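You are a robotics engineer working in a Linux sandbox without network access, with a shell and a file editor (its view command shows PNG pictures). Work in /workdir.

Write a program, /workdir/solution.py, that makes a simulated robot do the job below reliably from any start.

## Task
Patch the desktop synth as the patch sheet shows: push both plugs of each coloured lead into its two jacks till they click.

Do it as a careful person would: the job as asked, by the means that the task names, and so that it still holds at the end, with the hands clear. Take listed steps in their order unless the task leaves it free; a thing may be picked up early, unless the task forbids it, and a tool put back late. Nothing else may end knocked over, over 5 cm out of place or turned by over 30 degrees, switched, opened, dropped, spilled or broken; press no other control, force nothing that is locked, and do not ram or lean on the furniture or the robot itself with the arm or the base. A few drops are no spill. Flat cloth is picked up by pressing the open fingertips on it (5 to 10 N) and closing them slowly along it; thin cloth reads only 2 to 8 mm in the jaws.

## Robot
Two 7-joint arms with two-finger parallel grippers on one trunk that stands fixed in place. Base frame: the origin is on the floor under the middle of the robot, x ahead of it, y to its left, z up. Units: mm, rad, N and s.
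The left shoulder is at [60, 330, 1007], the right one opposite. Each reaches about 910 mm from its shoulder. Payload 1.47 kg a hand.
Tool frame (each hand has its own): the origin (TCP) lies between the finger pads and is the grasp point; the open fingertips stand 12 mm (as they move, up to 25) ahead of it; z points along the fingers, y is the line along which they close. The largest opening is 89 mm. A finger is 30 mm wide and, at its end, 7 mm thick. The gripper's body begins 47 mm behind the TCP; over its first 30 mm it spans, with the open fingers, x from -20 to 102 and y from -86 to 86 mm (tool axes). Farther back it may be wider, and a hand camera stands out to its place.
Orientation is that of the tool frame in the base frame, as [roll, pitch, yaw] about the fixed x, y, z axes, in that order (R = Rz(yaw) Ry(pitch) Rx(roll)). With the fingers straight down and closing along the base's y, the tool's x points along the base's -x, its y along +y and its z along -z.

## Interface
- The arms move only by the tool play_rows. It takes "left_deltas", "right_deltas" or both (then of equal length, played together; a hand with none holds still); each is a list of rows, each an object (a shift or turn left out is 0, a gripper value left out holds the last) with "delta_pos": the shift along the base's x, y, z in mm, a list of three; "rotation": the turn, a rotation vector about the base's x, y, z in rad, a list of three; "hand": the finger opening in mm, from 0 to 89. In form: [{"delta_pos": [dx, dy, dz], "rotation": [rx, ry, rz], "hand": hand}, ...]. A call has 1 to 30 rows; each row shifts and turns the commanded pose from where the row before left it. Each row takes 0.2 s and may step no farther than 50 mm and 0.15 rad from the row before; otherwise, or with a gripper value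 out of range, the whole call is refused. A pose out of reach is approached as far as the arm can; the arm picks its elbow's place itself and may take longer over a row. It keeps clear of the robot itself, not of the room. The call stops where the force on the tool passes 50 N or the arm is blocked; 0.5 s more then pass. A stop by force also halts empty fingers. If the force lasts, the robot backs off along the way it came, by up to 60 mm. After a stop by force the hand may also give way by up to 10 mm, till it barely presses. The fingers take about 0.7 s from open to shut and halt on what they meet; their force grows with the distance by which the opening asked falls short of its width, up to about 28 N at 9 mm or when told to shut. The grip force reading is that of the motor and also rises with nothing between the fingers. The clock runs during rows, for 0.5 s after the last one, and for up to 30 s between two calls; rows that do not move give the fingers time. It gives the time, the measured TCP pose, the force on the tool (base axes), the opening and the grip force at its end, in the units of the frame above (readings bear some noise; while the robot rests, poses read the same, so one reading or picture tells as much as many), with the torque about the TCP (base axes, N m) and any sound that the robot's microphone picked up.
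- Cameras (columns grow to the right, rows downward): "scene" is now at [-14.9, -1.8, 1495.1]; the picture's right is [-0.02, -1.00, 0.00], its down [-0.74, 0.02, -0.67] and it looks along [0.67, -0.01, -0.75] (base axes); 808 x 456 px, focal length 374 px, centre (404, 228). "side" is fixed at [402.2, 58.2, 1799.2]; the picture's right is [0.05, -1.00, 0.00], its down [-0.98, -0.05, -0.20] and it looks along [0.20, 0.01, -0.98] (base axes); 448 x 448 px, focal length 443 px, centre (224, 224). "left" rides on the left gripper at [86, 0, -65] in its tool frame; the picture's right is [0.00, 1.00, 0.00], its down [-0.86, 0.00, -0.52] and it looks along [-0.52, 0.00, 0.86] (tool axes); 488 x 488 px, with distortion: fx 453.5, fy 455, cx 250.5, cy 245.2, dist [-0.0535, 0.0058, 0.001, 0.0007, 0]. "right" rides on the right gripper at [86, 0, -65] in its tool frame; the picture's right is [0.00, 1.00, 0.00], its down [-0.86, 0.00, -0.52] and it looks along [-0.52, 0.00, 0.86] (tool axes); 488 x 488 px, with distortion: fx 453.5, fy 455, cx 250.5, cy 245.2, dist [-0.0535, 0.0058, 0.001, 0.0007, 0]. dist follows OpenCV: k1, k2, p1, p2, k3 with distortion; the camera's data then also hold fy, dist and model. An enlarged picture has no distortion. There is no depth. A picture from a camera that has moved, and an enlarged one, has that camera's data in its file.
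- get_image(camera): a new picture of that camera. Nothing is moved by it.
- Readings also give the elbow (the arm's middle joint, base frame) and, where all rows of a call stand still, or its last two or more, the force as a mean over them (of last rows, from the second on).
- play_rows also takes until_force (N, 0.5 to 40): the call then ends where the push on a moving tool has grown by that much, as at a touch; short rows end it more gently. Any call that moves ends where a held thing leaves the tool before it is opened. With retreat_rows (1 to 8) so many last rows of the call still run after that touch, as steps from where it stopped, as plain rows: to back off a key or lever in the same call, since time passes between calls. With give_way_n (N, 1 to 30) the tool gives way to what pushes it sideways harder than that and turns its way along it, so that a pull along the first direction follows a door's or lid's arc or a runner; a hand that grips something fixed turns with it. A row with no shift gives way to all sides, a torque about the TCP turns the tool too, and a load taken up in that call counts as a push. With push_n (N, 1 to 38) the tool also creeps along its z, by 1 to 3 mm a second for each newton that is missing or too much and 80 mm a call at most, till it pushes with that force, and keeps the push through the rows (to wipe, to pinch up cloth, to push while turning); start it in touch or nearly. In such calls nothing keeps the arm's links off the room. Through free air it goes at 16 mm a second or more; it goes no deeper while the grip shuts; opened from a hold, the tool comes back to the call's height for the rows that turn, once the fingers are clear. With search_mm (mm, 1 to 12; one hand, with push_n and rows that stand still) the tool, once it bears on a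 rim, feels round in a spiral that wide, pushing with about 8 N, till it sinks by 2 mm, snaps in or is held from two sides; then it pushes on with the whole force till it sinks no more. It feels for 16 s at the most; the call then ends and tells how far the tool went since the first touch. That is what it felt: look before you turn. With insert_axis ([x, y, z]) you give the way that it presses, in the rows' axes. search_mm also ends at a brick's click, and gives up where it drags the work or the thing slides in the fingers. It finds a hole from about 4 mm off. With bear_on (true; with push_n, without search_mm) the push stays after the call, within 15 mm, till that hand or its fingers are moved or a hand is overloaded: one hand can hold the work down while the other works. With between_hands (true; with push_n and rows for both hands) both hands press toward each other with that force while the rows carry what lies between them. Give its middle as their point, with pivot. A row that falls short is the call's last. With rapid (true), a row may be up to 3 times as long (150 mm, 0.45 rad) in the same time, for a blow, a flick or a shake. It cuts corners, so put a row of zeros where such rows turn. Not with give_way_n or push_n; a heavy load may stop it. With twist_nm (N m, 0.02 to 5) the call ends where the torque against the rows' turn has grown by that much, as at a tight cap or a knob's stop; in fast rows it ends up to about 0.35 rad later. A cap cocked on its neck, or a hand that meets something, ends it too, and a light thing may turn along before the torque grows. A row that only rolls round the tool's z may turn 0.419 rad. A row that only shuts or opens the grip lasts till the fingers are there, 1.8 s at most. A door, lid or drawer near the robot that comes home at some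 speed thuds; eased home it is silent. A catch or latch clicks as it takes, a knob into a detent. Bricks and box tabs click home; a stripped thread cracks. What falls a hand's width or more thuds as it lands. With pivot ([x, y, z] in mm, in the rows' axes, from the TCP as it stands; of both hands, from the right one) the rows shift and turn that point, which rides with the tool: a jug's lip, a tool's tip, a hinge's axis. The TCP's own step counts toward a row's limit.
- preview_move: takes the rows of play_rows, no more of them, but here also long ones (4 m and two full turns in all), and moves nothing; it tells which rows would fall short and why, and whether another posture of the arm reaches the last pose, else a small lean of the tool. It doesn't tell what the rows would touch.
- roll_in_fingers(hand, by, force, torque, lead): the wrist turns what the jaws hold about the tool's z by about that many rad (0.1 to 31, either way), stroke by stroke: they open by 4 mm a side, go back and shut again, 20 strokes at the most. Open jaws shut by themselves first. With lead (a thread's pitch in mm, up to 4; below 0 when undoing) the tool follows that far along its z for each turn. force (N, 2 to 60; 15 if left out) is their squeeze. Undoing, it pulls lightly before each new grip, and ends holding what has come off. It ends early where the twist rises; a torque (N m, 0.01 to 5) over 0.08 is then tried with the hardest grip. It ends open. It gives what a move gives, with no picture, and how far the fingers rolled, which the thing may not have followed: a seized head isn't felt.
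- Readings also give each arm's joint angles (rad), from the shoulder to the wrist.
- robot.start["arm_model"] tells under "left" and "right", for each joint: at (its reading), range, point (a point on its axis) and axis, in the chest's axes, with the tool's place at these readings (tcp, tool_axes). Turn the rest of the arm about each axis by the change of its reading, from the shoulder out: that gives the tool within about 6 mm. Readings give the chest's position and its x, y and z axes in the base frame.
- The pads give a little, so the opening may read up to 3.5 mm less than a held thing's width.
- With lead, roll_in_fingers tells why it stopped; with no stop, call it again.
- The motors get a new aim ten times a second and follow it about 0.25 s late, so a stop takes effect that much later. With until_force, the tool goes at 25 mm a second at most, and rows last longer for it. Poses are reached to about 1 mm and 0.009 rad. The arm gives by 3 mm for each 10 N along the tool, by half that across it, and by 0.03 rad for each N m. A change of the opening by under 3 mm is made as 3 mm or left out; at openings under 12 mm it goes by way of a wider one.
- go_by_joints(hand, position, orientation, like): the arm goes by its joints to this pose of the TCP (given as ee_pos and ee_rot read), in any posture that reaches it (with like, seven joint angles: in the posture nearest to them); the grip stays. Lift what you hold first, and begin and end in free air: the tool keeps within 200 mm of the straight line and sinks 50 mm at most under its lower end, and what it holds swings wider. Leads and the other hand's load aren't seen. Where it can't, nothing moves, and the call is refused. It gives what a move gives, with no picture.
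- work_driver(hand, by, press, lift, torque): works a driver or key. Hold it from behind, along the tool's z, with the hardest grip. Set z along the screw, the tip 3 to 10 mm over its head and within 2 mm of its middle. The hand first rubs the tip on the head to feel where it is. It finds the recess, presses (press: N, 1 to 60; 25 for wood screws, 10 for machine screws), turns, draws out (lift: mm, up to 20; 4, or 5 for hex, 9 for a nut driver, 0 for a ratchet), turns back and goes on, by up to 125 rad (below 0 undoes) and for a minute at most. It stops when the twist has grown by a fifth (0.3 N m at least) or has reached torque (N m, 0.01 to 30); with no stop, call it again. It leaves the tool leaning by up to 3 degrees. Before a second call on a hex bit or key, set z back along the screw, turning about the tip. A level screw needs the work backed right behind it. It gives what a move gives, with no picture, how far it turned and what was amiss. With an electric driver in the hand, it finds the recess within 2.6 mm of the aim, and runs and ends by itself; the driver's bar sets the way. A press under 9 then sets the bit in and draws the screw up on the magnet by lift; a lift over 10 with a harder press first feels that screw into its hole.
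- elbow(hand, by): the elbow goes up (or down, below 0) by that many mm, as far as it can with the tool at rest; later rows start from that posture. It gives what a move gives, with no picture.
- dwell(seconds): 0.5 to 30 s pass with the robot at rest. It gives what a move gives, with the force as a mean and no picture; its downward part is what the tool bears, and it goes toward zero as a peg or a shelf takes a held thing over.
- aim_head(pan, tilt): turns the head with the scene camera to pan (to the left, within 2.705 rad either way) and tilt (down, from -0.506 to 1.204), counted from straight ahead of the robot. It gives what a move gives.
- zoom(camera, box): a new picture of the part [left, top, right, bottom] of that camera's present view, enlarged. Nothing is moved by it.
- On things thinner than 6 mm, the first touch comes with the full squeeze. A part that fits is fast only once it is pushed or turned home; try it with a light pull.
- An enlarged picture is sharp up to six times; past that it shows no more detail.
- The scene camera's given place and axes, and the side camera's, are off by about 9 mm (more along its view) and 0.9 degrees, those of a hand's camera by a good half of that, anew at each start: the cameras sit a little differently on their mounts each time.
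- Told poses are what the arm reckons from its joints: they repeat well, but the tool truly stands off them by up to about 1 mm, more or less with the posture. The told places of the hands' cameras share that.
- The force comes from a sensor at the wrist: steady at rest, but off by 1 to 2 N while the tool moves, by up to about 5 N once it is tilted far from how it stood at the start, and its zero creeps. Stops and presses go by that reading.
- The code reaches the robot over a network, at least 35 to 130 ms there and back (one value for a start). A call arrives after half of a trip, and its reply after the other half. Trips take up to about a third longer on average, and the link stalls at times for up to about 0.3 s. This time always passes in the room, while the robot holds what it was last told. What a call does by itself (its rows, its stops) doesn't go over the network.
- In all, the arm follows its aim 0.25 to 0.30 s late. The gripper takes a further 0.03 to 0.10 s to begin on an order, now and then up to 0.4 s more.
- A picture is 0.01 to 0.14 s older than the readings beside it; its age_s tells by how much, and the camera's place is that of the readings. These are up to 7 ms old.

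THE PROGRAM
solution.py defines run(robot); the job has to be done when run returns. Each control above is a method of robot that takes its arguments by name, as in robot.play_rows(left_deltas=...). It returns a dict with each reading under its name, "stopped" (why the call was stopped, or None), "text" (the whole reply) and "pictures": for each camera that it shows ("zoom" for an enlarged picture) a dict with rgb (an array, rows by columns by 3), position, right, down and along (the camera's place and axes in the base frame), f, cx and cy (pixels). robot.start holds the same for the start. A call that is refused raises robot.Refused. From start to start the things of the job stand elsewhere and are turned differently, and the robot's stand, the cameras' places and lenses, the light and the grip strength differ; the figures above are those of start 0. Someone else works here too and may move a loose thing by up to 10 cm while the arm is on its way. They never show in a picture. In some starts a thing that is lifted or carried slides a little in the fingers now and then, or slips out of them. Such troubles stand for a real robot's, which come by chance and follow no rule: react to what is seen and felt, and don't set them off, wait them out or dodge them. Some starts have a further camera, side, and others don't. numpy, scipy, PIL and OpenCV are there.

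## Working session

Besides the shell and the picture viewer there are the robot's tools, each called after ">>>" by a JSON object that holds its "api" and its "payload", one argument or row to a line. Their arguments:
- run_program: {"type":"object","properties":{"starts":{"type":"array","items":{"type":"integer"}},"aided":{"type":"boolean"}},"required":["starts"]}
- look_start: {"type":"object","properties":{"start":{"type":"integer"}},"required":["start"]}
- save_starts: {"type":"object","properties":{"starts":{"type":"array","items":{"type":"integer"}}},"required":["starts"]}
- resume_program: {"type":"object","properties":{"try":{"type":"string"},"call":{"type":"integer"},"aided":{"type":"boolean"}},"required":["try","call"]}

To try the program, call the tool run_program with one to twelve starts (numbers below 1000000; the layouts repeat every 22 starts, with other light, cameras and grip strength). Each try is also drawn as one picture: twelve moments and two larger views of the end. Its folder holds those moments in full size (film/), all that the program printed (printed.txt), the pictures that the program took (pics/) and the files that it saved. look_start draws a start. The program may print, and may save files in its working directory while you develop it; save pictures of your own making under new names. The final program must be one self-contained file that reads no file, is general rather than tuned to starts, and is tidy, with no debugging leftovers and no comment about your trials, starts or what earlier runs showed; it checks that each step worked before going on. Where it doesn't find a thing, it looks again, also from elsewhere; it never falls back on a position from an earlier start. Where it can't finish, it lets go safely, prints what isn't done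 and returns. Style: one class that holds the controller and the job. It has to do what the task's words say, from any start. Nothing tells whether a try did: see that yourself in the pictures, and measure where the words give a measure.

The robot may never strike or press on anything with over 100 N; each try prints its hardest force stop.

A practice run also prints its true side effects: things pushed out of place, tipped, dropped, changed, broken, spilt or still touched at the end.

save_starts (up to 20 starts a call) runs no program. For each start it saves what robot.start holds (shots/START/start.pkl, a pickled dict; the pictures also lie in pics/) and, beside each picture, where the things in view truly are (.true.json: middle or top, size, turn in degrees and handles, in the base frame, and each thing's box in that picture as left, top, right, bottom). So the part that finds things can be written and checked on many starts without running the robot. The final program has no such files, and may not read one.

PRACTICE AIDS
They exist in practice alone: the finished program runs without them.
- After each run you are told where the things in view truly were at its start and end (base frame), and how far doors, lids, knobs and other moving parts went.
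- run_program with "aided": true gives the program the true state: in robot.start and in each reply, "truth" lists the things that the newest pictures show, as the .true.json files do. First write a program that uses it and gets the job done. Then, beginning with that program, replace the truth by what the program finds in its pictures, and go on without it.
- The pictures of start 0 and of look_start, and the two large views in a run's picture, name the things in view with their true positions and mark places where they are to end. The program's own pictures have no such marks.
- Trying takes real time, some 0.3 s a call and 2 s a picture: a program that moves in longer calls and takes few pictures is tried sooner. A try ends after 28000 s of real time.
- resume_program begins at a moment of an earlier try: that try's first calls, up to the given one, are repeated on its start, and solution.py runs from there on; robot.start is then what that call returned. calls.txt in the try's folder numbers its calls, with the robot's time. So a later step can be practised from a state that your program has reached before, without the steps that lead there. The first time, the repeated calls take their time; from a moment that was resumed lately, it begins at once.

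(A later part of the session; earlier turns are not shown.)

```bash
cd /workdir && cat src/d_arm.py
```

```text
    # ---- the arm's kinematics and the room it has ----

    def forward(self, hand, joints):
        """The tool's position and rotation and the joints' points and axes at these angles."""
        model = self.models[hand]
        rotation, shift, points, axes = np.eye(3), np.array(self.state["chest position"], float), [], []
        for point, axis, angle in zip(np.array(model["point"]), unit(model["axis"]), joints - np.array(model["at"])):
            points.append(rotation @ point + shift)
            axes.append(rotation @ axis)
            rotation = rotation @ turn(axis * angle)
            shift = points[-1] - rotation @ point
        return rotation @ model["tcp"] + shift, rotation @ model["tool_axes"], np.array(points), np.array(axes)

    def shoulder(self, hand):
        return np.add(self.state["chest position"], self.models[hand]["point"][0])

    def posture(self, hand, position, rotation):
        """Elbow-up joint angles for a tool pose, well within their ranges, or None."""
        low, high = np.array(self.models[hand]["range"]).T + [[0.27], [-0.27]]
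        low[3], high[3] = 0.72, 2.9
        wrist = position - rotation[:, 2] * 247 - self.shoulder(hand)
        bearing = np.arctan2(wrist[1], wrist[0])
        if np.linalg.norm(wrist) > 720 or abs(bearing) > 1.7:
            return None
        pitch = np.arctan2(rotation[:, 2] @ heading(bearing), -rotation[2, 2])
        joints = np.array([bearing * self.models[hand]["axis"][0][2], 0.5, 0, 1.5, 0, 1.0 - pitch, 0])
        _, rest, _, axes = self.forward(hand, joints)
        joints[6] = np.arctan2(np.cross(rest[:, 0], rotation[:, 0]) @ axes[6], rest[:, 0] @ rotation[:, 0])
        for _ in range(40):
            joints = np.clip(joints, low, high)
            now, turned, points, axes = self.forward(hand, joints)
            error = np.append((position - now) / 300, turn_between(turned, rotation))
            if np.linalg.norm(error) < 2e-3:
                return joints if abs(joints[2]) < 0.9 else None
            slopes = np.vstack([np.cross(axes, now - points).T / 300, axes.T])
            weights = np.array([1, 1, 0.25, 1, 1, 1, 1]) * np.where((joints <= low) | (joints >= high), 0.05, 1)
            change = weights * (slopes.T @ np.linalg.solve((slopes * weights) @ slopes.T + 1e-3 * np.eye(6), error))
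            joints = joints + change * min(1, 0.3 / abs(change).max())
        return None

    @staticmethod
    def tool_hull():
        """Points on the hand with its fingers ajar; the first eight are the corners of the fingertips."""
        inner = AJAR / 2
        slices = [(FINGER_TIP, 15, inner + 7), (17, 15, inner + 13), (5, 15, inner + 13), (-10, 15, inner + 14),
                  (-22, 13, inner + 19), (-33, 12, 48), (-45, 12, 65), (-60, 12, 62), (-47, 20, 45), (-60, 25, 52),
                  (-80, 31, 52), (-110, 38, 52), (-150, 38, 46), (-175, 36, 52)]
        points = [(x, y, FINGER_TIP) for x in (-15, 15) for y in (-inner - 7, -inner, inner, inner + 7)]
        for z, half, width in slices[1:]:
            points += [(x, y, z) for x in (-half, half) for y in np.linspace(-width, width, 2 + int(width // 6))
                       if abs(y) >= inner or z < -20]
        points += [(x, y, z) for x, z in ((79, -81), (99, -68), (113, -90), (93, -102)) for y in (-14, 0, 14)]
        points += [(45 * np.cos(a), 45 * np.sin(a), z) for a in np.arange(8) * np.pi / 4 for z in (-210, -250)]
        return np.array(points, float)

    def place(self, local):
        """Base-frame position of a point given in the synth's axes."""
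        return self.synth[:3] + np.asarray(local, float) @ synth_axes(self.synth[3]).T

    def local(self, points):
        return (points - self.synth[:3]) @ synth_axes(self.synth[3])

    @property
    def table(self):
        return self.synth[2] - SYNTH_HEIGHT

    def solids(self):
        """Boxes (left, right, front, back, top) round the synth, its knobs and its seated plugs."""
        boxes = [(-196, 196, -37, 135, 2), (-162, 162, 91, 117, 21)]
        for u, v, _ in JACKS[sorted(self.seated)]:
            boxes += [(u - 8, u + 8, v - 8, v + 8, 31), (u - 4, u + 4, v - 4, v + 4, 40)]
        return boxes

    def distances(self, points, boxes):
        """Each point's distance from the nearest box, below 0 inside one."""
        u0, u1, v0, v1, top = np.array(boxes, float).T
        u, v, w = np.moveaxis(self.local(points)[..., None], -2, 0)
        gaps = np.stack([np.maximum(u0 - u, u - u1), np.maximum(v0 - v, v - v1), w - top])
        return (np.linalg.norm(np.maximum(gaps, 0), axis=0) + np.minimum(gaps.max(0), 0)).min(-1)

    def clearances(self, points, cords=False):
        """Each point's distance from the table, the synth, its plugs, the sheet and what may flank the table.

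        With cords, the room that the loops of patched leads may take counts too.
        """
        far = 2000
        left, right = self.free_width
        boxes = self.solids() + [(-far, far, -far, far, -SYNTH_HEIGHT), (-260, 260, 150, far, 400),
                                 (-far, left, -260, far, 85), (right, far, -260, far, 85)]
        if cords:
            boxes += [(u - 30, u + 30, v - 15, v + 30, 75) for u, v, _ in JACKS[sorted(self.seated)]]
        return self.distances(points, boxes)

    def room(self, position, rotation, cords=False):
        """The hand's clearance at a pose."""
        return self.clearances(position + self.hull @ rotation.T, cords).min()

    def wrist_room(self, hand, joints):
        _, _, points, axes = self.forward(hand, joints)
        return self.clearances(points[5] + np.outer([-25, 0, 25], axes[5])).min() - 42

    def strain(self, hand, position, rotation):
        """How far the arm has to fold for a pose: 0 for an easy one, infinite for one out of reach."""
        joints = self.posture(hand, position, rotation)
        if joints is None or self.wrist_room(hand, joints) < 4:
            return np.inf
        return 10 * max(0, joints[3] - 2.35)

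    def reaches(self, hand, position, rotation):
        return self.strain(hand, position, rotation) < np.inf

    # ---- moving ----

    def pose(self, hand):
        rotation = Rotation.from_euler("xyz", self.state[hand + "_ee_rot"]).as_matrix()
        return np.array(self.state[hand + "_ee_pos"], float), rotation

    def joints(self, hand):
        return np.array(self.state[hand + "_joint angles"], float)

    def force(self):
        return np.array(self.state[self.hand + "_wrist_force"], float)

    def width(self):
        return self.state[self.hand + "_width"]

    def note(self, reply):
        """Keeps a reply's readings and counts the clicks heard."""
        self.state = reply
        self.clicks += any(line.startswith("heard") and ("snap" in line or "click" in line)
                           for line in reply["text"].splitlines())

    def play(self, path, step=40.0, opening=None, hand=None, **options):
        """Moves through (position, rotation) poses; True if nothing stopped the hand on the way."""
        hand = hand or self.hand
        (position, rotation), rows = self.aim[hand], []
        for goal, turned in path:
            shift, spin = goal - position, turn_between(rotation, turned)
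            count = int(max(1, np.ceil(np.linalg.norm(shift) / step), np.ceil(np.linalg.norm(spin) / 0.12)))
            rows += [{"delta_pos": (shift / count).tolist(), "rotation": (spin / count).tolist()} for _ in range(count)]
            position, rotation = goal, turned
        if opening is not None:
            rows[0]["hand"] = opening
        for first in range(0, len(rows), 30):
            self.note(self.robot.play_rows(**{hand + "_deltas": rows[first:first + 30]}, **options))
            self.trace(hand, position, len(rows), options)  #dbg
            if self.state["stopped"] or "out of reach" in self.state["text"]:
                self.aim[hand] = self.pose(hand)
                return False
        self.aim[hand] = position, rotation
        return True

    def move(self, position, rotation=None, **options):
        return self.play([(position, self.aim[self.hand][1] if rotation is None else rotation)], **options)

    def shift(self, offset, **options):
        return self.move(self.aim[self.hand][0] + offset, **options)

    def grip(self, opening):
        self.note(self.robot.play_rows(**{self.hand + "_deltas": [{"hand": opening}]}))

    def between(self, hand, first, last):
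        """The tool poses on the way from one set of joint angles to another."""
        count = 3 + int(abs(last - first).max() / 0.15)
        return [self.forward(hand, first + (last - first) * t)[:2] for t in np.linspace(0, 1, count)]

    def swing(self, hand, position, rotation, joints, splits=2):
        """Goes to a pose by the joints; where that is refused, in halves, or at last by rows along the same way."""
        orientation = Rotation.from_matrix(rotation).as_euler("xyz").tolist()
        try:
            self.note(self.robot.go_by_joints(hand=hand, position=position.tolist(), orientation=orientation,
                                              like=joints.tolist()))
            self.trace(hand, position, 0, "joints")  #dbg
        except self.robot.Refused as refusal:
            self.log("REFUSED", self.joints(hand), joints, str(refusal)[:150])  #dbg
            if splits:
                middle = (self.joints(hand) + joints) / 2
                self.swing(hand, *self.forward(hand, middle)[:2], middle, splits - 1)
                return self.swing(hand, position, rotation, joints, splits - 1)
            self.play(self.between(hand, self.joints(hand), joints)[1:-1] + [(position, rotation)], hand=hand)
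        if self.state["stopped"] or np.linalg.norm(self.pose(hand)[0] - position) > 8:
            self.aim[hand] = self.pose(hand)
            raise Setback(f"the {hand} arm was stopped on its way")
        self.aim[hand] = position, rotation

    def within_reach(self, position, rotation):
        """The position, drawn toward the shoulder or away from it as far as the arm needs."""
        inward = unit((self.shoulder(self.hand) - position) * [1, 1, 0])
        for back in (0, 10, 20, 35, 50, 70, -20, -40, -70):
            if self.posture(self.hand, position + inward * back, rotation) is not None:
                return position + inward * back
        return position

    def way(self, position, rotation):
        """The (room, end, joints) of the best swing from here to a pose or to above it."""
        ways = [(-np.inf, None, None)]
        for lift in (0, 40, 80, 130, 190):
            end = self.within_reach(position + UP * lift, rotation)
            joints = self.posture(self.hand, end, rotation)
            if joints is not None:
                poses = self.between(self.hand, self.joints(self.hand), joints)
                ways.append((min(self.room(*pose, cords=True) for pose in poses), end, joints))
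                if ways[-1][0] > 25:
                    break
        return max(ways, key=lambda way: way[0])

    def travel(self, position, rotation, opening=None):
        """Takes the empty hand to a pose in free air, over whatever lies between."""
        room, end, joints = self.way(position, rotation)
        for _ in range(4):
            here, turned = self.aim[self.hand]
            higher = self.within_reach(here + UP * 45, turned)
            if room > 25 or self.posture(self.hand, higher, turned) is None:
                break
            self.move(higher)
            room, end, joints = self.way(position, rotation)
        if room < 10:
            self.log("via parking", room)  #dbg
            hub = self.parking(self.hand)
            leave, above, posture = self.way(*hub)
            if leave > -15:
                self.swing(self.hand, above, hub[1], posture)
                room, end, joints = self.way(position, rotation)
        if room < -5:
            raise Setback("there is no free way for the arm")
        self.swing(self.hand, end, rotation, joints)
        if (opening is not None and abs(opening - self.width()) > 3) or np.linalg.norm(end - position) > 1:
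            if not self.play([(position, rotation)] * 3, opening=opening):
                raise Setback("the hand was stopped on its way down")

    def parking(self, hand):
        bearing = self.pan + (0.6 if hand == "left" else -0.6)
        position = self.shoulder(hand) + heading(bearing) * 370 + UP * 90
        return position, frame(-UP, heading(bearing))

    def use(self, hand):
        """Makes this the arm at work (None for neither) and parks the other one."""
        if self.hand not in (None, hand):
            self.travel(*self.parking(self.hand))
        self.hand = hand
        if hand is not None:
            if hand not in self.synth_by_hand:
                self.calibrate()
            self.synth = self.synth_by_hand[hand]

    # ---- looking ----

    def picture(self):
        """A picture from the working hand's camera."""
        picture = self.robot.get_image(camera=self.hand)["pictures"][self.hand]
        return self.remounted(self.develop(picture), self.mounts[self.hand])

    def head_picture(self, points=None):
        """A picture from the head camera, enlarged to these points if there are any."""
        view = self.develop(self.robot.get_image(camera="scene")["pictures"]["scene"])
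        if points is None:
            return view
        pixels, size = project(view, points)[0], np.array(view["grey"].shape[::-1])
        corner = np.clip(pixels.min(0), 0, size - 40)
        box = np.append(corner, np.clip(pixels.max(0), corner + 40, size))
        return self.develop(self.robot.zoom(camera="scene", box=box.astype(int).tolist())["pictures"]["zoom"])

    def viewpoint(self, target, distance, ahead, aside, twist=0.0, others=()):
        """A reachable tool pose from which the camera sees target, slanted by about these angles (degrees).

        Its line of sight differs clearly from those of the other views.
        """
        reach = target - self.shoulder(self.hand)
        bearing = np.arctan2(reach[1], reach[0]) + np.radians(twist)
        changes = itertools.product((0, 12, 24, 36, -12, -24, -36, -48), (0, -15, 15), (0, 50, 100))
        for more, across, farther in sorted(changes, key=lambda change: np.abs(change) @ [1, 1.4, 0.27]):
            slant = np.tan(np.radians([min(ahead + more, 58), aside + across]))
            along = unit(slant[0] * heading(bearing) + slant[1] * heading(bearing + np.pi / 2) - UP)
            if any(along @ view["axes"][:, 2] > np.cos(np.radians(14)) for view in others):
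                continue
            rotation = frame(along, heading(bearing - np.pi / 2)) @ CAMERA_AXES.T
            rotation = frame(rotation[:, 2], rotation[:, 0])
            position = target - along * (distance + farther) - rotation @ CAMERA_EYE
            if self.room(position, rotation, cords=True) > 35 and self.strain(self.hand, position, rotation) < 3.5:
                return position, rotation
        return None

    def look(self, target, *station, others=()):
        """A picture of target from a viewpoint, or None if the arm finds none."""
        pose = self.viewpoint(target, *station, others=others)
        if pose is None:
            return None
        self.travel(*pose, opening=OPEN)
        return self.picture()

    def calibrate(self):
        """Measures the synth's pose with the working arm, and its camera's mount along with that."""
        hand = self.hand
        for ahead in (25, 10, 40):
            view = self.look(self.place([0, 35, 0]), 420, ahead, 0)
            score, pose = self.refine_panel(view, self.synth, 32) if view else (0, None)
            if score > 0.6:
                break
        else:
            raise Setback(f"the {hand} camera does not see the synth")
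        self.synth, sightings = pose, []
        stations = [None, (0, 280, 20, 0, 0), (-70, 230, 15, 15, 30), (-60, 210, 43, 0, 0), (60, 210, 43, 0, 0),
                    (70, 230, 15, -15, -30), (0, 240, 30, -20, 0), (0, 240, 30, 20, 0), (0, 300, 35, 0, 0)]
        for station in stations:
            view = view if station is None else self.look(self.place([station[0], 20, 0]), *station[1:])
            numbers, places = self.find_jacks(view, self.synth) if view else ([], None)
            if len(numbers) < 3:
                continue
            plain = dict(view, axes=view["axes"] @ turn(self.mounts[hand][3:]).T)
            plain["eye"] = view["eye"] - plain["axes"] @ self.mounts[hand][:3]
            sightings.append((plain, numbers, project(view, places)[0]))
            pose, mount, misfit = self.adjust(sightings, self.synth, self.mounts[hand])
            self.log("jacks", len(numbers), pose, mount, misfit)  #dbg
            if len(sightings) > 1:
                self.synth, self.mounts[hand] = pose, mount
            if len(sightings) >= 6:
                break
        if len(sightings) < 3 or misfit > 1.5:
            raise Setback(f"the {hand} camera does not make out the jacks")
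        self.synth_by_hand[hand] = self.synth

    def follow_synth(self):
        """Looks whether the synth has been moved; the jacks that are seen empty."""
        view = self.look(self.place([0, 35, 0]), 400, 20, 0)
        if view is None:
            return []
        x, y, z, yaw = pose = self.synth
        stayed = self.match_panel(view, pose[:3], 3, [z], [yaw], 3.0)[0]
        score, rough = self.match_panel(view, pose[:3], 120, [z], yaw + np.radians(np.arange(-30, 31, 2)), 3.0)
        if score > max(0.55, stayed + 0.08):
            pose = self.refine_panel(view, rough, 0)[1]
        numbers, places = self.find_jacks(view, pose)
        empty = np.array([k not in self.seated for k in numbers], bool)

        def misfit(change):
            jacks = pose[:3] + np.append(change[:2], 0) + JACKS[numbers] @ synth_axes(pose[3] + change[2] / 150).T
            return np.append((jacks - places)[empty, :2].ravel(), change * [0.05, 0.05, 0.2])

        change = least_squares(misfit, np.zeros(3), loss="soft_l1", f_scale=0.4).x
        change = pose + [change[0], change[1], 0, change[2] / 150] - self.synth
        self.log("follow", round(stayed, 2), round(score, 2), numbers, change * [1, 1, 1, 150])  #dbg
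        if np.linalg.norm(change * [1, 1, 0, 150]) > 0.9:
            self.synth_by_hand = {hand: known + change for hand, known in self.synth_by_hand.items()}
            self.synth = self.synth_by_hand[self.hand]
        return numbers

    def find_synth(self):
        """Finds the synth with the head camera, turning the head if need be."""
        tilt = self.state["head pan, tilt"][1]
        for offset in (0, 0.3, -0.3, 0.7, -0.7):
            if offset:
                self.state = self.robot.aim_head(pan=self.pan + offset, tilt=tilt)
            score, pose = self.find_panel(self.head_picture())
            if score > 0.6:
                self.synth = pose
                close = self.head_picture(self.place([(u, v, 0) for u in (-260, 260) for v in (-90, 190)]))
                score, self.synth = self.refine_panel(close, pose, 40)
                self.log("synth", score, self.synth)  #dbg
                if score > 0.7:
                    return
        raise Setback("the synth was not found")

    def find_patch(self):
        """Reads the sheet with the head camera, or else with a hand's."""
        patch = self.read_sheet(self.head_picture(self.place([(u, 200, w) for u in (-260, 260) for w in (20, 340)])), self.synth)
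        for aside in (0, 70, -70):
            if patch is None:
                self.use(self.nearer_hand(self.synth[:3]))
                sight = unit(self.place([0, 200, 170]) - self.place([aside, -150, 330]))
                rotation = frame(sight, synth_axes(self.synth[3])[:, 0]) @ CAMERA_AXES.T
                self.travel(self.place([aside, -150, 330]) - rotation @ CAMERA_EYE, frame(rotation[:, 2], rotation[:, 0]), OPEN)
                patch = self.read_sheet(self.picture(), self.synth)
        if patch is None:
            raise Setback("the patch sheet could not be read")
        self.patch = patch
        self.log("patch", patch)  #dbg

    def survey(self, colours):
        """Notes roughly where these leads' plugs lie, as the head camera sees them; the order in which to take them.

        Leads in front of the synth come first, but not from under the plugs of another one.
        """
        height = RADIUS - SYNTH_HEIGHT
        view = self.head_picture(self.place([(u, v, height) for u in (-470, 470) for v in (-220, 220)]))
        points = plane_grid(self.place([0, 0, height]), synth_axes(self.synth[3]), (-460, 460), (-230, 210), 2.0).reshape(-1, 3)
        box = self.place([(u, v, w) for u in (-203, 203) for v in (-40, 250) for w in (4, -SYNTH_HEIGHT)])
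        directions = np.array([heading(angle) for angle in np.arange(36) * np.pi / 18])
        for colour in colours:
            cv2.fillConvexPoly(self.mask(view, colour), cv2.convexHull(project(view, box)[0].astype(np.int32)), 0)
            guesses = self.guess_plugs([view], colour, points, directions)
            self.loose[colour] = plugs = [plug for score, plug in guesses if score > 0.72][:2]
            self.log("survey", colour, [(round(float(s), 2), self.local(p.shoulder).round()) for s, p in guesses[:4]])  #dbg
            if len(plugs) == 2 and np.linalg.norm(plugs[0].shoulder - plugs[1].shoulder) < 90:
                self.widen(plugs)

        def rank(colour):
            cord = points[sample(self.mask(view, colour), project(view, points)[0]) > 0.5]
            others = [self.spine(plug) for name, plugs in self.loose.items() if name != colour for plug in plugs]
            pinned = len(cord) and any(cdist(other, cord).min() < 4 for other in others)
            places = [self.local(plug.shoulder) for plug in self.loose[colour]]
            return np.mean([v + abs(u) / 3 for u, v, _ in places] or [500]) + 120 * pinned

        self.log("ranks", {colour: round(rank(colour)) for colour in colours})  #dbg
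        return sorted(colours, key=rank)

    def widen(self, plugs):
        """Where plugs lie, the table is free of furniture."""
        across = [self.local(plug.shoulder - plug.axis * BARREL / 2)[0] for plug in plugs]
        self.free_width = (min([self.free_width[0]] + [u - 48 for u in across]),
                           max([self.free_width[1]] + [u + 48 for u in across]))

    def nearer_hand(self, point):
        return min(HANDS, key=lambda hand: np.linalg.norm(point - self.shoulder(hand)))
```

```bash
cd /workdir && cat src/f_act.py
```

```text
    # ---- taking a plug ----

    def observe(self, colour, centre):
        """Looks at a place from two sides or more; the loose plugs of this colour there, and the views that show them."""
        views = []
        for ahead, aside in ((24, 14), (6, -14), (30, -16), (10, 18)):
            view = self.look(centre, 235, ahead, aside, others=views)
            if view is None or (views and max(self.mask(seen, colour).sum() for seen in (view, views[-1])) < 400):
                break
            for earlier in views[::-1]:
                found = self.find_plugs([earlier, view], colour, centre, 105)
                self.log("found", colour, [(round(float(s), 2), self.local(p.shoulder).round(1), p.axis) for s, p in found])  #dbg
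                plugs = [plug for score, plug in found if score > 0.74]
                if plugs:
                    self.widen(plugs)
                    return plugs, [earlier, view]
            views.append(view)
        return [], views

    def take(self, colour, plug, grasp, views):
        """Closes the fingers on a plug, after a last look from close by."""
        self.travel(grasp.position + grasp.side * 45, grasp.rotation, opening=grasp.opening)
        close = self.picture()
        score, seen = self.fit_resting(views + [close], colour, plug)
        near = self.likeness(close, colour, seen.shoulder - seen.axis * BARREL / 2, seen.axis)
        self.log("close", score, near, seen.shoulder - plug.shoulder, seen.axis - plug.axis)  #dbg
        self.missed.append(grasp.position)
        if near < 0.35 or np.linalg.norm(seen.shoulder - plug.shoulder) > 4:
            raise Setback("the plug is no longer where it was")
        spin = turn(np.cross(plug.axis, seen.axis) * UP)
        middle, moved = (p.shoulder - p.axis * BARREL / 2 for p in (plug, seen))
        position, rotation = moved + spin @ (grasp.position - middle), spin @ grasp.rotation
        self.move(position + grasp.side * 14, rotation, step=15)
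        on_table = (position + self.hull[:8] @ rotation.T)[:, 2].min() < self.table + 3
        if not self.move(position - UP * 3 * on_table, step=2.5, until_force=3):
            self.shift(grasp.side * 1.2)
        short = (self.pose(self.hand)[0] - position) @ grasp.side
        self.log("touch", short, self.force())  #dbg
        if short > 4:
            self.shift(grasp.side * 45)
            raise Setback("the fingers met something above the plug")
        self.grip(0)
        position, rotation = self.pose(self.hand)
        self.held = Plug((seen.shoulder - position) @ rotation * [1, 0, 1], unit(seen.axis @ rotation * [1, 0, 1]))
        self.log("grip", self.width(), self.held.shoulder, np.degrees(np.arctan2(self.held.axis[0], self.held.axis[2])), self.contact(self.held))  #dbg
        if not self.holds():
            self.let_go(grasp.side * 45)
            raise Setback("the fingers did not close on the plug alone")
        self.missed = []

    def holds(self):
        """Whether the opening fits the part of the plug that should be between the fingers."""
        least, most = (12.3, 15.6) if self.contact(self.held) > 4 else (1.5, 15.6)
        return least < self.width() < most

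    def let_go(self, retreat):
        self.grip(AJAR)
        self.held = None
        self.shift(retreat, step=15)

    def held_plug(self):
        position, rotation = self.pose(self.hand)
        return Plug(position + rotation @ self.held.shoulder, rotation @ self.held.axis)

    # ---- carrying ----

    def anchor(self, colour):
        """The jack in which one end of this lead is seated, or None."""
        return next((jack for jack in self.patch[colour] if jack in self.seated), None)

    def carry(self, waypoints, rotation, gently=False):
        """Leads the held plug's shoulder through waypoints while the tool turns to this rotation.

        Each waypoint comes with the share of the turn that is done by then.
        """
        hand = self.hand
        position, turned = self.aim[hand]
        first = self.posture(hand, self.within_reach(position, turned), turned)
        last = self.posture(hand, waypoints[-1][0] - rotation @ self.held.shoulder, rotation)
        if last is None:
            raise Setback("the end of the way is out of reach")
        first = self.joints(hand) if first is None else first
        start, done, path = position + turned @ self.held.shoulder, 0.0, []
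        for point, share in waypoints:
            count = 1 + int(max(np.linalg.norm(point - start) / 30, (share - done) * abs(last - first).max() / 0.1))
            for t in np.linspace(0, 1, count + 1)[1:]:
                part = done + (share - done) * t
                now = turned if part == 0 else rotation if part == 1 else self.forward(hand, first + (last - first) * part)[1]
                path.append((self.within_reach(start + (point - start) * t - now @ self.held.shoulder, now), now))
            start, done = point, share
        self.log("carry room", min(self.room(*pose) for pose in path[2:]), len(path))  #dbg
        going = self.play(path, step=30, **({"until_force": 9} if gently else {}))
        if not self.holds():
            raise Setback("the plug slipped out of the fingers")
        if not going:
            raise Setback("the lead caught on something")

    def lifted(self, side, height):
        """The waypoints that take the held plug off its place, up to this height and out from over the synth."""
        shoulder, axis = self.held_plug()
        over = self.clearances((shoulder + axis * PIN) * [1, 1, 0] + UP * (self.synth[2] - 5)) < 0
        clear = shoulder + (UP * 35 if over else side * 30)
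        top = clear + UP * max(0, (max(height, self.synth[2] + 84) if over else height) - clear[2])
        u, _, w = self.local(top)
        return [(clear, 0.0), (top, 0.0)] + [(self.place([u, -70, w]), 0.0)] * int(over)

    def round_synth(self, side):
        """The waypoints that lift a whole lead and bring it round to the front of the synth."""
        waypoints = self.lifted(side, self.table + 225)
        u, v, w = self.local(waypoints[-1][0])
        if v > -110:
            waypoints.append((self.place([u - np.clip(u, -20, 20), -130, w]), 0.0))
        return waypoints

    def bring_lead(self, colour, jack, side, bearing):
        """Carries a whole lead to its front jack, and sets its other end down in front of the synth on the way.

        The plug leans toward the side of the back jack meanwhile, so that the cord hangs there and not under the plug.
        """
        rotation = self.upright(self.held, jack, 0, bearing)[1]
        u = JACKS[jack][0]
        way = 1 if JACKS[self.patch[colour][1]][0] >= u else -1

        def staging(aside, pitch, roll):
            pitch = max(np.radians(pitch), np.arcsin(-rotation[2, 2]))
            leaning = frame(heading(bearing) - UP * np.tan(pitch), UP) @ turn(UP * np.radians(roll) * way)
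            stops = [self.place([u + aside * way, v, w]) for v, w in ((-130, 167), (-120, 105))]
            strain = max(self.strain(self.hand, stop - leaning @ self.held.shoulder, leaning) for stop in stops)
            return strain + (70 - aside) / 25 + (pitch - 0.87) * 2 + (55 - roll) / 12, aside * way, stops, leaning

        options = itertools.starmap(staging, itertools.product((70, 35, 0), (50, 65), (55, 35, 0)))
        _, aside, stops, leaning = min(options, key=lambda option: option[0])
        self.log("staging", _, aside, leaning[:, 2], leaning[:, 1])  #dbg
        self.carry(self.round_synth(side) + [(stop, 1.0) for stop in stops], leaning)
        self.carry([(self.place([u + aside / 2, -70, 70]), 0.6), (self.place([u + aside / 5, -35, 58]), 1.0),
                    (self.place([u, 0, 50]), 1.0)], rotation)

    def bring_end(self, jack, side, bearing):
        """Carries the loose end of a lead whose other end is seated to its jack."""
        u, v, _ = JACKS[jack]
        waypoints = self.lifted(side, self.table + 85)
        halfway = (self.local(waypoints[-1][0])[0] + u) / 2
        waypoints += [(self.place(stop), 1.0) for stop in ([halfway, -65, 84], [u, v - 40, 84], [u, v, 72], [u, v, 50])]
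        self.carry(waypoints, self.upright(self.held, jack, 0, bearing)[1], gently=True)

    def rests(self, colour):
        """The (cost, plug) pairs for where the held plug may be put down in front of the synth."""
        right, away, _ = synth_axes(self.synth[3]).T
        middle = JACKS[self.patch[colour][0]][0]
        if self.anchor(colour) is not None:
            options = [(abs(u) / 40, Plug(self.place([middle + u, -72, -34]), unit(-away - UP + right * u / 90)))
                       for u in (0, -25, 25, -50, 50)]
        else:
            options = []
        others = [self.spine(plug, -130) for name, plugs in self.loose.items() if name != colour for plug in plugs]
        present = self.held_plug().axis
        for u, v, angle in itertools.product((-70, -35, 0, 35, 70), (-105, -125), np.radians([-115, -90, 90, 115])):
            axis = heading(self.synth[3] + angle)
            plug = Plug(self.place([middle + u, v, RADIUS - SYNTH_HEIGHT]) + axis * BARREL / 2, axis)
            crowd = max([0] + [45 - cdist(self.spine(plug, -70), other).min() for other in others])
            options.append((2 + 0.15 * crowd + np.arccos(np.clip(axis @ present, -1, 1)) + abs(u) / 70, plug))
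        return sorted(options, key=lambda option: option[0])

    def lay(self, colour, side, jack):
        """Puts the held plug down in front of the synth, where it can be taken for the jack."""
        for _, plug in self.rests(colour):
            position, rotation = self.holding(self.held, plug.shoulder, plug.axis, UP)
            position = position + UP * max(0, self.table + 1 - (position + self.hull @ rotation.T)[:, 2].min())
            if (self.room(position + UP * 6, rotation) > 4 and self.can_take(self.hand, Grasp(position, rotation, UP, None, None))
                    and any(self.plan_insertion(hand, [plug], jack) for hand in HANDS)):
                break
        else:
            raise Setback("there is no place to put the plug down")
        self.log("lay at", self.local(plug.shoulder), plug.axis)  #dbg
        shoulder = position + rotation @ self.held.shoulder
        tethered = self.anchor(colour) is not None
        if tethered:
            waypoints = self.lifted(side, self.table + 85) + [(self.place(self.local(shoulder) * [1, 0, 0] + [0, -100, 35]), 1.0)]
        else:
            right = synth_axes(self.synth[3])[:, 0]
            behind = shoulder - right * np.sign(plug.axis @ right) * 130
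            waypoints = self.round_synth(side) + [(behind + UP * 215, 1.0), (behind + UP * 150, 1.0), (shoulder + UP * 45, 1.0)]
        self.carry(waypoints + [(shoulder + UP * 12, 1.0)], rotation, gently=tethered)
        if not self.shift(-UP * 15, step=2.5, until_force=3):
            self.shift(UP * 1.2)
        self.let_go(UP * 50)
        self.loose[colour] = [plug]

    # ---- plugging in ----

    def height(self):
        """How far the held plug's shoulder stands above the panel."""
        return self.held_plug().shoulder[2] - self.synth[2]

    def touch_down(self, foot, rotation, lowest):
        """Lowers the held plug until its pin touches, at most to this height; foot is the hand's place for height 0."""
        self.move(foot + UP * lowest, rotation, step=2, until_force=3.5)
        if not self.holds():
            raise Setback("the plug slipped out of the fingers")
        return self.height()

    def gauge(self, jack, bearing, offset):
        """Touches the panel beside the jack with the pin, to learn how far the plug has slid in the fingers."""
        foot, rotation = self.upright(self.held, jack, 0, bearing)
        right, away, _ = synth_axes(self.synth[3]).T
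        spots = sorted((foot + offset + way * 11 for way in (right, -right, -away)),
                       key=lambda spot: -min(self.room(spot + UP * 24, rotation), 6))
        slid = np.inf
        for spot in spots:
            self.move(spot + UP * 38, rotation, step=10)
            slid = min(slid, self.touch_down(spot, rotation, 22) - PIN)
            self.log("gauge", slid)  #dbg
            self.move(spot + UP * (39 + max(slid, 0)), step=10)
            if slid < 1.5:
                break
        if abs(slid) > 5:
            raise Setback("the plug has shifted in the fingers")
        self.held = Plug(self.held.shoulder + self.held.axis * slid, self.held.axis)

    def sweep(self, jack, bearing, offset):
        """Pushes cords off the jack with the pin, outward all round, since one under the plug keeps it from seating."""
        foot, rotation = self.upright(self.held, jack, 0, bearing)
        middle = foot + offset + UP * (PIN + 2)
        self.move(middle + UP * 7, rotation, step=10)
        self.touch_down(foot + offset, rotation, PIN + 2)
        self.sweeps += 1
        for angle in self.synth[3] + (np.arange(6) + self.sweeps / 2) * np.pi / 3:
            length = next((n for n in (25, 20, 15) if self.room(middle + heading(angle) * n, rotation) > 2), 8)
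            end = middle + heading(angle) * length
            if not self.play([(end, rotation), (end, rotation), (middle, rotation)], step=5, until_force=4):
                self.log("sweep stopped", round(np.degrees(angle - self.synth[3])) % 360, self.local(self.held_plug().shoulder) - JACKS[jack], self.force())  #dbg
                self.move(middle, rotation, step=8)

    def enter(self, jack, bearing, offset, rest):
        """Dabs the pin where the hole is likeliest, until it drops in; near the hole it sinks a little."""
        foot, rotation = self.upright(self.held, jack, 0, bearing)
        ahead, aside = np.meshgrid(np.arange(-14, 14.1, 0.5), np.arange(-6, 6.1, 0.5))
        spots = offset + ahead[..., None] * heading(bearing) + aside[..., None] * heading(bearing + np.pi / 2)
        belief = np.exp(-(ahead / 2) ** 2 - (aside / 1.4) ** 2) + 0.03 * np.exp(-(ahead / 8) ** 2 - (aside / 3.2) ** 2)
        flats, above = [], PIN + 3
        for _ in range(30):
            chance = belief * np.exp(-np.var(flats, 0) * len(flats) / 0.5) if flats else belief
            spot = spots[np.unravel_index(cv2.GaussianBlur(chance, (0, 0), 1.5).argmax(), chance.shape)]
            self.move(foot + spot + UP * above, rotation, step=8)
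            height = self.touch_down(foot + spot, rotation, 19)
            self.log("peck", (spot - offset) @ heading(bearing), (spot - offset) @ heading(bearing + np.pi / 2), height, self.force() - rest)  #dbg
            if 22 < height < 27:
                self.press(21, rest, 7)
            if self.height() < 22:
                return
            above = max(height, PIN) + 4
            self.shift(UP * (above - self.height()), step=8)
            distance = np.linalg.norm(spots - spot, axis=-1)
            belief = belief * np.clip(distance - 0.8, 0.02, 1)
            flats.append(min(height, PIN + 0.5) + np.clip(3.6 - distance, 0, 2.5))
        raise Setback("the pin did not find the hole")

    def nudge(self, rise, rest, upright):
        """One short step up or down with a plug in its jack; rest is the force without load.

        The hand keeps the plug upright and yields to side loads, since they would jam the pin and shift the synth.
        """
        position, rotation = self.aim[self.hand]
        step = np.append(np.clip((self.force() - rest)[:2] * 0.3, -2, 2), rise)
        lean = turn_between(self.pose(self.hand)[1], upright)
        going = self.play([(position + step, turn(lean * 0.5) @ rotation)], step=5)
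        self.log("press", self.height(), self.force() - rest, self.width(), self.clicks)  #dbg
        return going

    def press(self, lowest, rest, most):
        """Pushes the held plug down, at most to this height and with about this force; True if it clicked."""
        upright, clicks = self.aim[self.hand][1], self.clicks
        for _ in range(30):
            if self.clicks > clicks or self.height() < lowest or (self.force() - rest)[2] > most or not self.holds():
                break
            if not self.nudge(-np.clip(self.height() - lowest, 1.5, 3), rest, upright):
                break
        if self.clicks > clicks and (self.force() - rest)[2] < 30:
            self.nudge(-2.5, rest, upright)
        self.move(*self.pose(self.hand), step=6)
        return self.clicks > clicks

    def standing_grasp(self, shoulder, bearings, slants, gaps, depth):
        """A grasp on a plug that stands in its jack which leaves the hand room all the way down."""
        drop = UP * (shoulder[2] - self.synth[2] + 2.5)
        for bearing, slant, gap in itertools.product(bearings, slants, gaps):
            grasp = self.grasp(Plug(shoulder, -UP), -heading(bearing), slant, gap, depth)
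            if self.room(grasp.position - drop, grasp.rotation) > 1 and self.reaches(self.hand, grasp.position - drop, grasp.rotation):
                self.log("standing grasp", slant, gap)  #dbg
                return grasp, bearing
        raise Setback("there is no room to grip the plug in its jack")

    def push_home(self, grasp):
        """Shuts the fingers just above the barrel of a plug in its jack and pushes on it; True if it clicked."""
        for lift in (0, 5, 10):
            self.move(grasp.position + UP * lift, grasp.rotation, step=8)
            rest = self.force()
            self.grip(0)
            self.log("top grip", self.width())  #dbg
            if self.width() < 11.5 or lift == 10:
                break
            self.grip(20)
        self.held = grasp.held
        return self.press(-8, rest, 37)

    def approach(self, grasp):
        """Brings the open fingers round a plug that stands in its jack."""
        self.travel(grasp.position - grasp.rotation[:, 2] * 60, grasp.rotation, opening=AJAR)
        for _ in range(2):
            if self.move(grasp.position, grasp.rotation, step=5, until_force=5):
                return
        self.leave()
        raise Setback("something is in the way of the fingers")

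    def leave(self):
        """Lets go of a plug in its jack and backs out along the fingers, giving in to any cord that they hook."""
        self.grip(AJAR)
        self.held = None
        position, rotation = self.aim[self.hand]
        ends = [self.within_reach(position + UP * 15 - rotation[:, 2] * back, rotation) for back in (70, 100, 130, 160)]
        end = next((end for end in ends if self.room(end, rotation, cords=True) > 20), ends[-1])
        for dodge in (UP * 0, rotation[:, 0] * -10, rotation[:, 1] * 14, rotation[:, 1] * -14, UP * 30):
            if self.move(end, rotation, step=5, until_force=4):
                return
            self.log("leave stopped", self.pose(self.hand)[0] - position, self.force())  #dbg
            here = self.pose(self.hand)[0]
            back = here + unit(position - here + 1e-6) * min(12, np.linalg.norm(position - here))
            self.move(back, step=6)
            if self.room(back + dodge, rotation) > 2:
                self.move(back + dodge, step=5, until_force=4)

    def insert(self, colour, jack, bearing):
        """Sets the held plug into the jack below it and pushes until it clicks."""
        view = self.picture()
        numbers, places = self.find_jacks(view, self.synth, span=4.0)
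        offsets = [place - self.place(JACKS[k]) for k, place in zip(numbers, places) if k not in self.seated]
        offset = np.median(offsets + [np.zeros(3)], 0)
        self.log("hover", numbers, offset @ synth_axes(self.synth[3]))  #dbg
        rest = self.force()
        self.gauge(jack, bearing, offset)
        self.sweep(jack, bearing, offset)
        self.picture()  #dbg
        self.enter(jack, bearing, offset, rest)
        self.stuck.discard(jack)
        self.loose[colour] = [Plug(self.place(JACKS[jack]) + UP * 5, -UP)]
        try:
            position, rotation = self.pose(self.hand)
            drops = np.arange(0, max(self.height(), 0) + 3.1, 0.5)
            lowest = self.height() - max(drop for drop in drops if drop == 0 or self.room(position - UP * drop, rotation) > -0.5)
            clicked = self.press(lowest if lowest < -1 else max(lowest + 1.5, 12), rest, 15)
            if not clicked:
                slant = np.degrees(np.arccos(self.held.axis[2]))
                grasp, _ = self.standing_grasp(self.held_plug().shoulder, [bearing], (min(slant, 72), 60, 45), [BARREL - 0.5], 18)
                self.grip(20)
                clicked = self.push_home(grasp)
        finally:
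            self.leave()
        self.seated.add(jack)
        if not clicked:
            self.proud.add(jack)
            self.stuck.add(jack)
            raise Setback("the plug did not click")

    def finish(self, plug, jack):
        """Pushes home a plug that stands in its jack; if it is nearly down, the next inspection is to judge it."""
        bearings = self.bearing(self.hand, jack) + np.radians([0, -20, 20, -45, 45])
        grasp, _ = self.standing_grasp(plug.shoulder, bearings, (55, 65, 45), [BARREL - 0.5], 18)
        self.approach(grasp)
        clicked = self.push_home(grasp)
        self.leave()
        self.seated.add(jack)
        if not clicked:
            self.stuck.add(jack)
            if plug.shoulder[2] - self.synth[2] > 4:
                self.proud.add(jack)

    def reseat(self, colour, plug, jack):
        """Draws out a plug that does not go home, and plugs it in anew; it stays in if the synth would come along."""
        bearings = self.bearing(self.hand, jack) + np.radians([0, -20, 20, -45, 45])
        grasp, bearing = self.standing_grasp(plug.shoulder, bearings, (60, 50, 42, 35, 70), (5, 9), 15)
        self.approach(grasp)
        rest = self.force()
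        self.grip(0)
        self.held = grasp.held
        start = self.height()
        for _ in range(25):
            pull = (rest - self.force())[2]
            if self.height() > PIN + 4 and self.holds():
                self.shift(UP * (50 - self.height()), step=8)
                return self.insert(colour, jack, bearing)
            if not self.holds() or pull > (30 if self.height() < start + 5 else 16):
                break
            self.nudge(3, rest, grasp.rotation)
        self.press(start, rest, 15)
        self.leave()
        self.stuck.discard(jack)
        raise Setback("the plug does not come out")
```

```bash
cd /workdir && cat src/g_job.py src/y_dbg.py src/z_run.py build.sh ed.py; ls
```

```text
    # ---- the job ----

    def places(self, colour):
        """Where to look for a loose plug of this colour, the likeliest place first."""
        known = self.loose.get(colour, [])
        places = [np.mean([plug.shoulder - plug.axis * BARREL / 2 for plug in known], 0)] if known else []
        if self.anchor(colour) is not None:
            u = JACKS[self.anchor(colour)][0]
            spots = [(u, -85, -30), (u, 30, 10), (u - 110, -70, -30), (u + 110, -70, -30), (u - 110, 50, 0), (u + 110, 50, 0)]
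        else:
            height = RADIUS - SYNTH_HEIGHT
            spots = [(u, -125, height) for u in (0, -150, 150, -300, 300)]
            spots += [(u, v, height) for u in (-300, 300) for v in (20, 130)] + [(-90, 30, 10), (90, 30, 10)]
        return places + [self.place(spot) for spot in spots]

    def hand_for(self, colour, jack, place):
        """The arm that suits a plug near this place and its jack best."""
        def cost(hand):
            plan = self.plan_insertion(hand, self.loose.get(colour, []), jack)
            far = [np.linalg.norm((point - self.shoulder(hand))[:2]) for point in (place, self.place(JACKS[jack]))]
            return max(far[0], far[1] - 130) + (-200 if plan else 0) - 40 * (hand == self.hand)
        return min(HANDS, key=cost)

    def search(self, colour, jack):
        """The loose plugs of this colour and the views that show them; none if they are nowhere to be seen."""
        places = self.places(colour)
        for number, place in enumerate(places):
            self.use(self.hand_for(colour, jack, place))
            if number == 0:
                self.follow_synth()
            plugs, views = self.observe(colour, place)
            if plugs:
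                self.loose[colour] = plugs
                return plugs, views
            if number == 0 and self.anchor(colour) is None:
                self.use(None)
                self.survey([colour])
                places[1:1] = [plug.shoulder for plug in self.loose[colour]]
        self.loose[colour] = []
        return [], []

    def choose(self, colour, jack, plugs, views):
        """Picks the arm and the grasp: (plug, grasp, views, whether the grasp suits the jack)."""
        other = HANDS[1 - HANDS.index(self.hand)]
        direct = self.plan_insertion(self.hand, plugs, jack, views)
        plan = direct
        if not direct and not self.plan_insertion(other, plugs, jack, views):
            plan = self.plan_shift(self.hand, plugs, views)
        if not plan:
            self.use(other)
            plugs, views = self.observe(colour, plugs[0].shoulder)
            direct = self.plan_insertion(self.hand, plugs, jack, views)
            plan = direct or self.plan_shift(self.hand, plugs, views)
        if not plan:
            raise Setback("the plug lies where the fingers cannot take it")
        cost, plug, grasp = plan
        self.log("plan", self.hand, "direct" if direct else "shift", cost, self.local(plug.shoulder), grasp.side, grasp.held.shoulder, np.degrees(np.arccos(grasp.held.axis[2])), grasp.opening, self.twists(plugs, grasp, jack))  #dbg
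        return plug, grasp, views, direct is not None

    def connect(self, colour, jack, plugs, views):
        """One go at getting one of these plugs into the jack, or to where the next go can."""
        for plug, socket in itertools.product(plugs, self.patch[colour]):
            u, v, w = self.local(plug.shoulder) - JACKS[socket]
            if np.hypot(u, v) < 4 and w < PIN - 4 and plug.axis[2] < -0.95:
                self.seated.add(socket)
                self.proud.add(socket)
                return
        plug, grasp, views, direct = self.choose(colour, jack, plugs, views)
        self.take(colour, plug, grasp, views)
        self.loose[colour] = []
        insertion = self.insertion(self.hand, self.held, jack) if direct else None
        if insertion is None:
            return self.lay(colour, grasp.side, jack)
        if self.anchor(colour) is None:
            self.bring_lead(colour, jack, grasp.side, insertion[1])
        else:
            self.bring_end(jack, grasp.side, insertion[1])
        self.insert(colour, jack, insertion[1])

    def low_views(self, target):
        """Pictures of a place on the panel from low down, which show how high its plugs stand."""
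        views = []
        for ahead, aside in ((42, 0), (35, 25), (35, -25)):
            views += filter(None, [self.look(target + UP * 15, 200, ahead, aside, others=views)])
        if not views:
            raise Setback("the arm cannot look at the plugs")
        return views

    def mend(self, colour, jack):
        """Pushes home a plug that stands proud, or plugs it in anew if a push has failed before."""
        self.use(self.nearer_hand(self.place(JACKS[jack])))
        self.follow_synth()
        score, plug = self.fit_standing(self.low_views(self.place(JACKS[jack])), colour, jack)
        self.log("mend", score, self.local(plug.shoulder) - JACKS[jack], jack in self.stuck)  #dbg
        self.seated.remove(jack)
        self.proud.remove(jack)
        self.loose[colour] = [plug]
        if score < 0.45:
            raise Setback("the plug is not seen in its jack")
        if jack in self.stuck:
            self.reseat(colour, plug, jack)
        else:
            self.finish(plug, jack)

    def recover(self, colour, jack):
        """Frees the hand after a setback: a plug that it still holds is put down."""
        if self.held is None:
            return
        for _ in range(2):
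            try:
                if self.holds():
                    return self.lay(colour, UP, jack)
            except Setback as setback:
                self.log("SETBACK in recover", setback)  #dbg
        self.let_go(UP * 15 - self.aim[self.hand][1][:, 2] * 50)

    def prepare(self):
        """Finds the synth, reads the sheet and finds the leads; the colours in the order to take them."""
        for hand in HANDS:
            position, rotation = self.parking(hand)
            self.swing(hand, position, rotation, self.posture(hand, position, rotation))
        self.hand = None
        self.find_synth()
        self.find_patch()
        self.use(self.nearer_hand(self.synth[:3]))
        self.use(None)
        return self.survey(list(COLOURS))

    def done(self, jack):
        return jack in self.seated and jack not in self.proud

    def patch_lead(self, colour):
        for jack in self.patch[colour]:
            setbacks = 0
            for _ in range(8):
                if self.done(jack) or setbacks == 4 or (jack >= 8 and self.anchor(colour) is None):
                    break
                self.mark(colour, jack)  #dbg
                try:
                    if jack in self.proud:
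                        self.mend(colour, jack)
                        continue
                    plugs, views = self.search(colour, jack)
                    if not plugs:
                        break
                    self.connect(colour, jack, plugs, views)
                except (Setback, self.robot.Refused) as setback:
                    self.log("SETBACK", colour, jack, setback)  #dbg
                    self.head_picture(self.place([(u, v, 0) for u in (-300, 300) for v in (-200, 200)]))  #dbg
                    setbacks += 1
                    self.recover(colour, jack)

    def inspect(self):
        """Checks that each seated plug is still there and stands no higher than its neighbours."""
        for side in (-1, 1):
            self.use(self.nearer_hand(self.place([side * 84, 25, 0])))
            empty = self.follow_synth()
            views, heights = self.low_views(self.place([side * 84, 25, 0])), {}
            for colour, jacks in self.patch.items():
                for jack in jacks:
                    if self.done(jack) and JACKS[jack][0] * side > 0:
                        score, plug = self.fit_standing(views, colour, jack)
                        self.log("inspect", colour, jack, score, self.local(plug.shoulder) - JACKS[jack], jack in empty)  #dbg
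                        if score > 0.45:
                            heights[jack] = plug.shoulder[2] - self.synth[2]
                        elif jack in empty:
                            self.seated.remove(jack)
                            self.loose[colour] = []
            usual = np.clip(np.median(list(heights.values()) or [0]), -1.5, 0.5)
            self.proud.update(jack for jack, height in heights.items() if height > usual + 1.4)
            self.log("PROUD", self.proud, usual)  #dbg

    def missing(self):
        return [(colour, jack) for colour, jacks in self.patch.items() for jack in jacks if not self.done(jack)]

    def work(self):
        """Patches all leads, in further rounds for those that the inspection finds wanting."""
        order = []
        for _ in range(4):
            try:
                order = order or self.prepare()
                for colour in order:
                    self.patch_lead(colour)
                self.mark("inspection", 0)  #dbg
                self.inspect()
                if not self.missing():
                    break
            except (Setback, self.robot.Refused) as setback:
                print(f"Setback: {setback}.")
        self.use(None)
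        self.head_picture(self.place([(u, v, 0) for u in (-300, 300) for v in (-200, 200)]))  #dbg

    def run(self):
        try:
            self.work()
        except Setback as setback:
            print(f"Stopped: {setback}.")
        missing = [f"{colour} ({'front' if jack < 8 else 'back'} row)" for colour, jack in self.missing()]
        if not self.patch:
            print("Nothing is patched.")
        else:
            print("Not plugged in: " + ", ".join(missing) if missing else "All leads are patched.")

    def mark(self, *what):  #dbg
        import pickle  #dbg
        self.log("==== ", *what)  #dbg
        keep = {k: v for k, v in self.__dict__.items() if k not in ("robot", "state", "hull", "aim")}  #dbg
        keep["loose"] = {c: [tuple(p) for p in ps] for c, ps in self.loose.items()}  #dbg
        with open("marks.pkl", "ab") as f:  #dbg
            pickle.dump((CALLS[0], what, keep), f)  #dbg
  #dbg
    def log(self, *items):  #dbg
        np.set_printoptions(precision=2, suppress=True, linewidth=200)  #dbg
        with open("log.txt", "a") as f:  #dbg
            print("%7.1f #%d" % (self.state["time_s"], CALLS[0]), *[round(float(i), 2) if isinstance(i, (float, np.floating)) else i for i in items], file=f)  #dbg
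  #dbg
    def trace(self, hand, goal, rows, options):  #dbg
        notes = [l[:170] for l in self.state["text"].splitlines() if not l.startswith(("time_s", "left_", "right_", "chest", "head pan", "stopped in row", "stops so far", "left joints", "right joints"))]  #dbg
        odd = notes or (self.state["stopped"] and "until_force" not in options)  #dbg
        self.log("  NOTE" if odd else "   .", hand[0], rows, options, "off", self.pose(hand)[0] - goal, "F", self.state[hand + "_wrist_force"], "q", self.joints(hand), (self.state["stopped"] or "")[:90], notes)  #dbg
  #dbg

def run(robot):
    robot = Counted(robot)  #dbg
    Patcher(robot).run()
CALLS = [0]  #dbg
class Counted:  #dbg
    def __init__(self, robot): self.r, self.start, self.Refused = robot, robot.start, robot.Refused  #dbg
    def __getattr__(self, name):  #dbg
        def call(**k):  #dbg
            CALLS[0] += 1  #dbg
            return getattr(self.r, name)(**k)  #dbg
        return call  #dbg
#!/bin/bash
# dev build keeps the #dbg lines; "final" strips them
cd /workdir
if [ "$1" = final ]; then cat src/*.py | grep -v '#dbg$' > solution.py; else cat src/*.py > solution.py; fi
python3 -m py_compile solution.py
def sub(f,a,b):
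    s=open('/workdir/src/'+f).read()
    assert s.count(a)==1,(f,a,s.count(a))
    open('/workdir/src/'+f,'w').write(s.replace(a,b))
def between(f,a,b,new):
    s=open('/workdir/src/'+f).read()
    i=s.index(a); j=s.index(b,i) if b else len(s)
    open('/workdir/src/'+f,'w').write(s[:i]+new+s[j:])
__pycache__
base.py
base2.py
base3.py
build.sh
cal.pkl
cal.py
colstat.py
dev.py
e1.py
e2.py
e3.py
e4.py
e5.py
e6.py
ed.py
exp.py
geo.py
hov.py
jack.py
kin.py
masks.py
mkexp.py
mont.py
pics
plug.py
pr.py
pr2.py
rs.py
runs
s.sh
shots
solution.py
src
src_013
start0
t.py
v
z.sh
```

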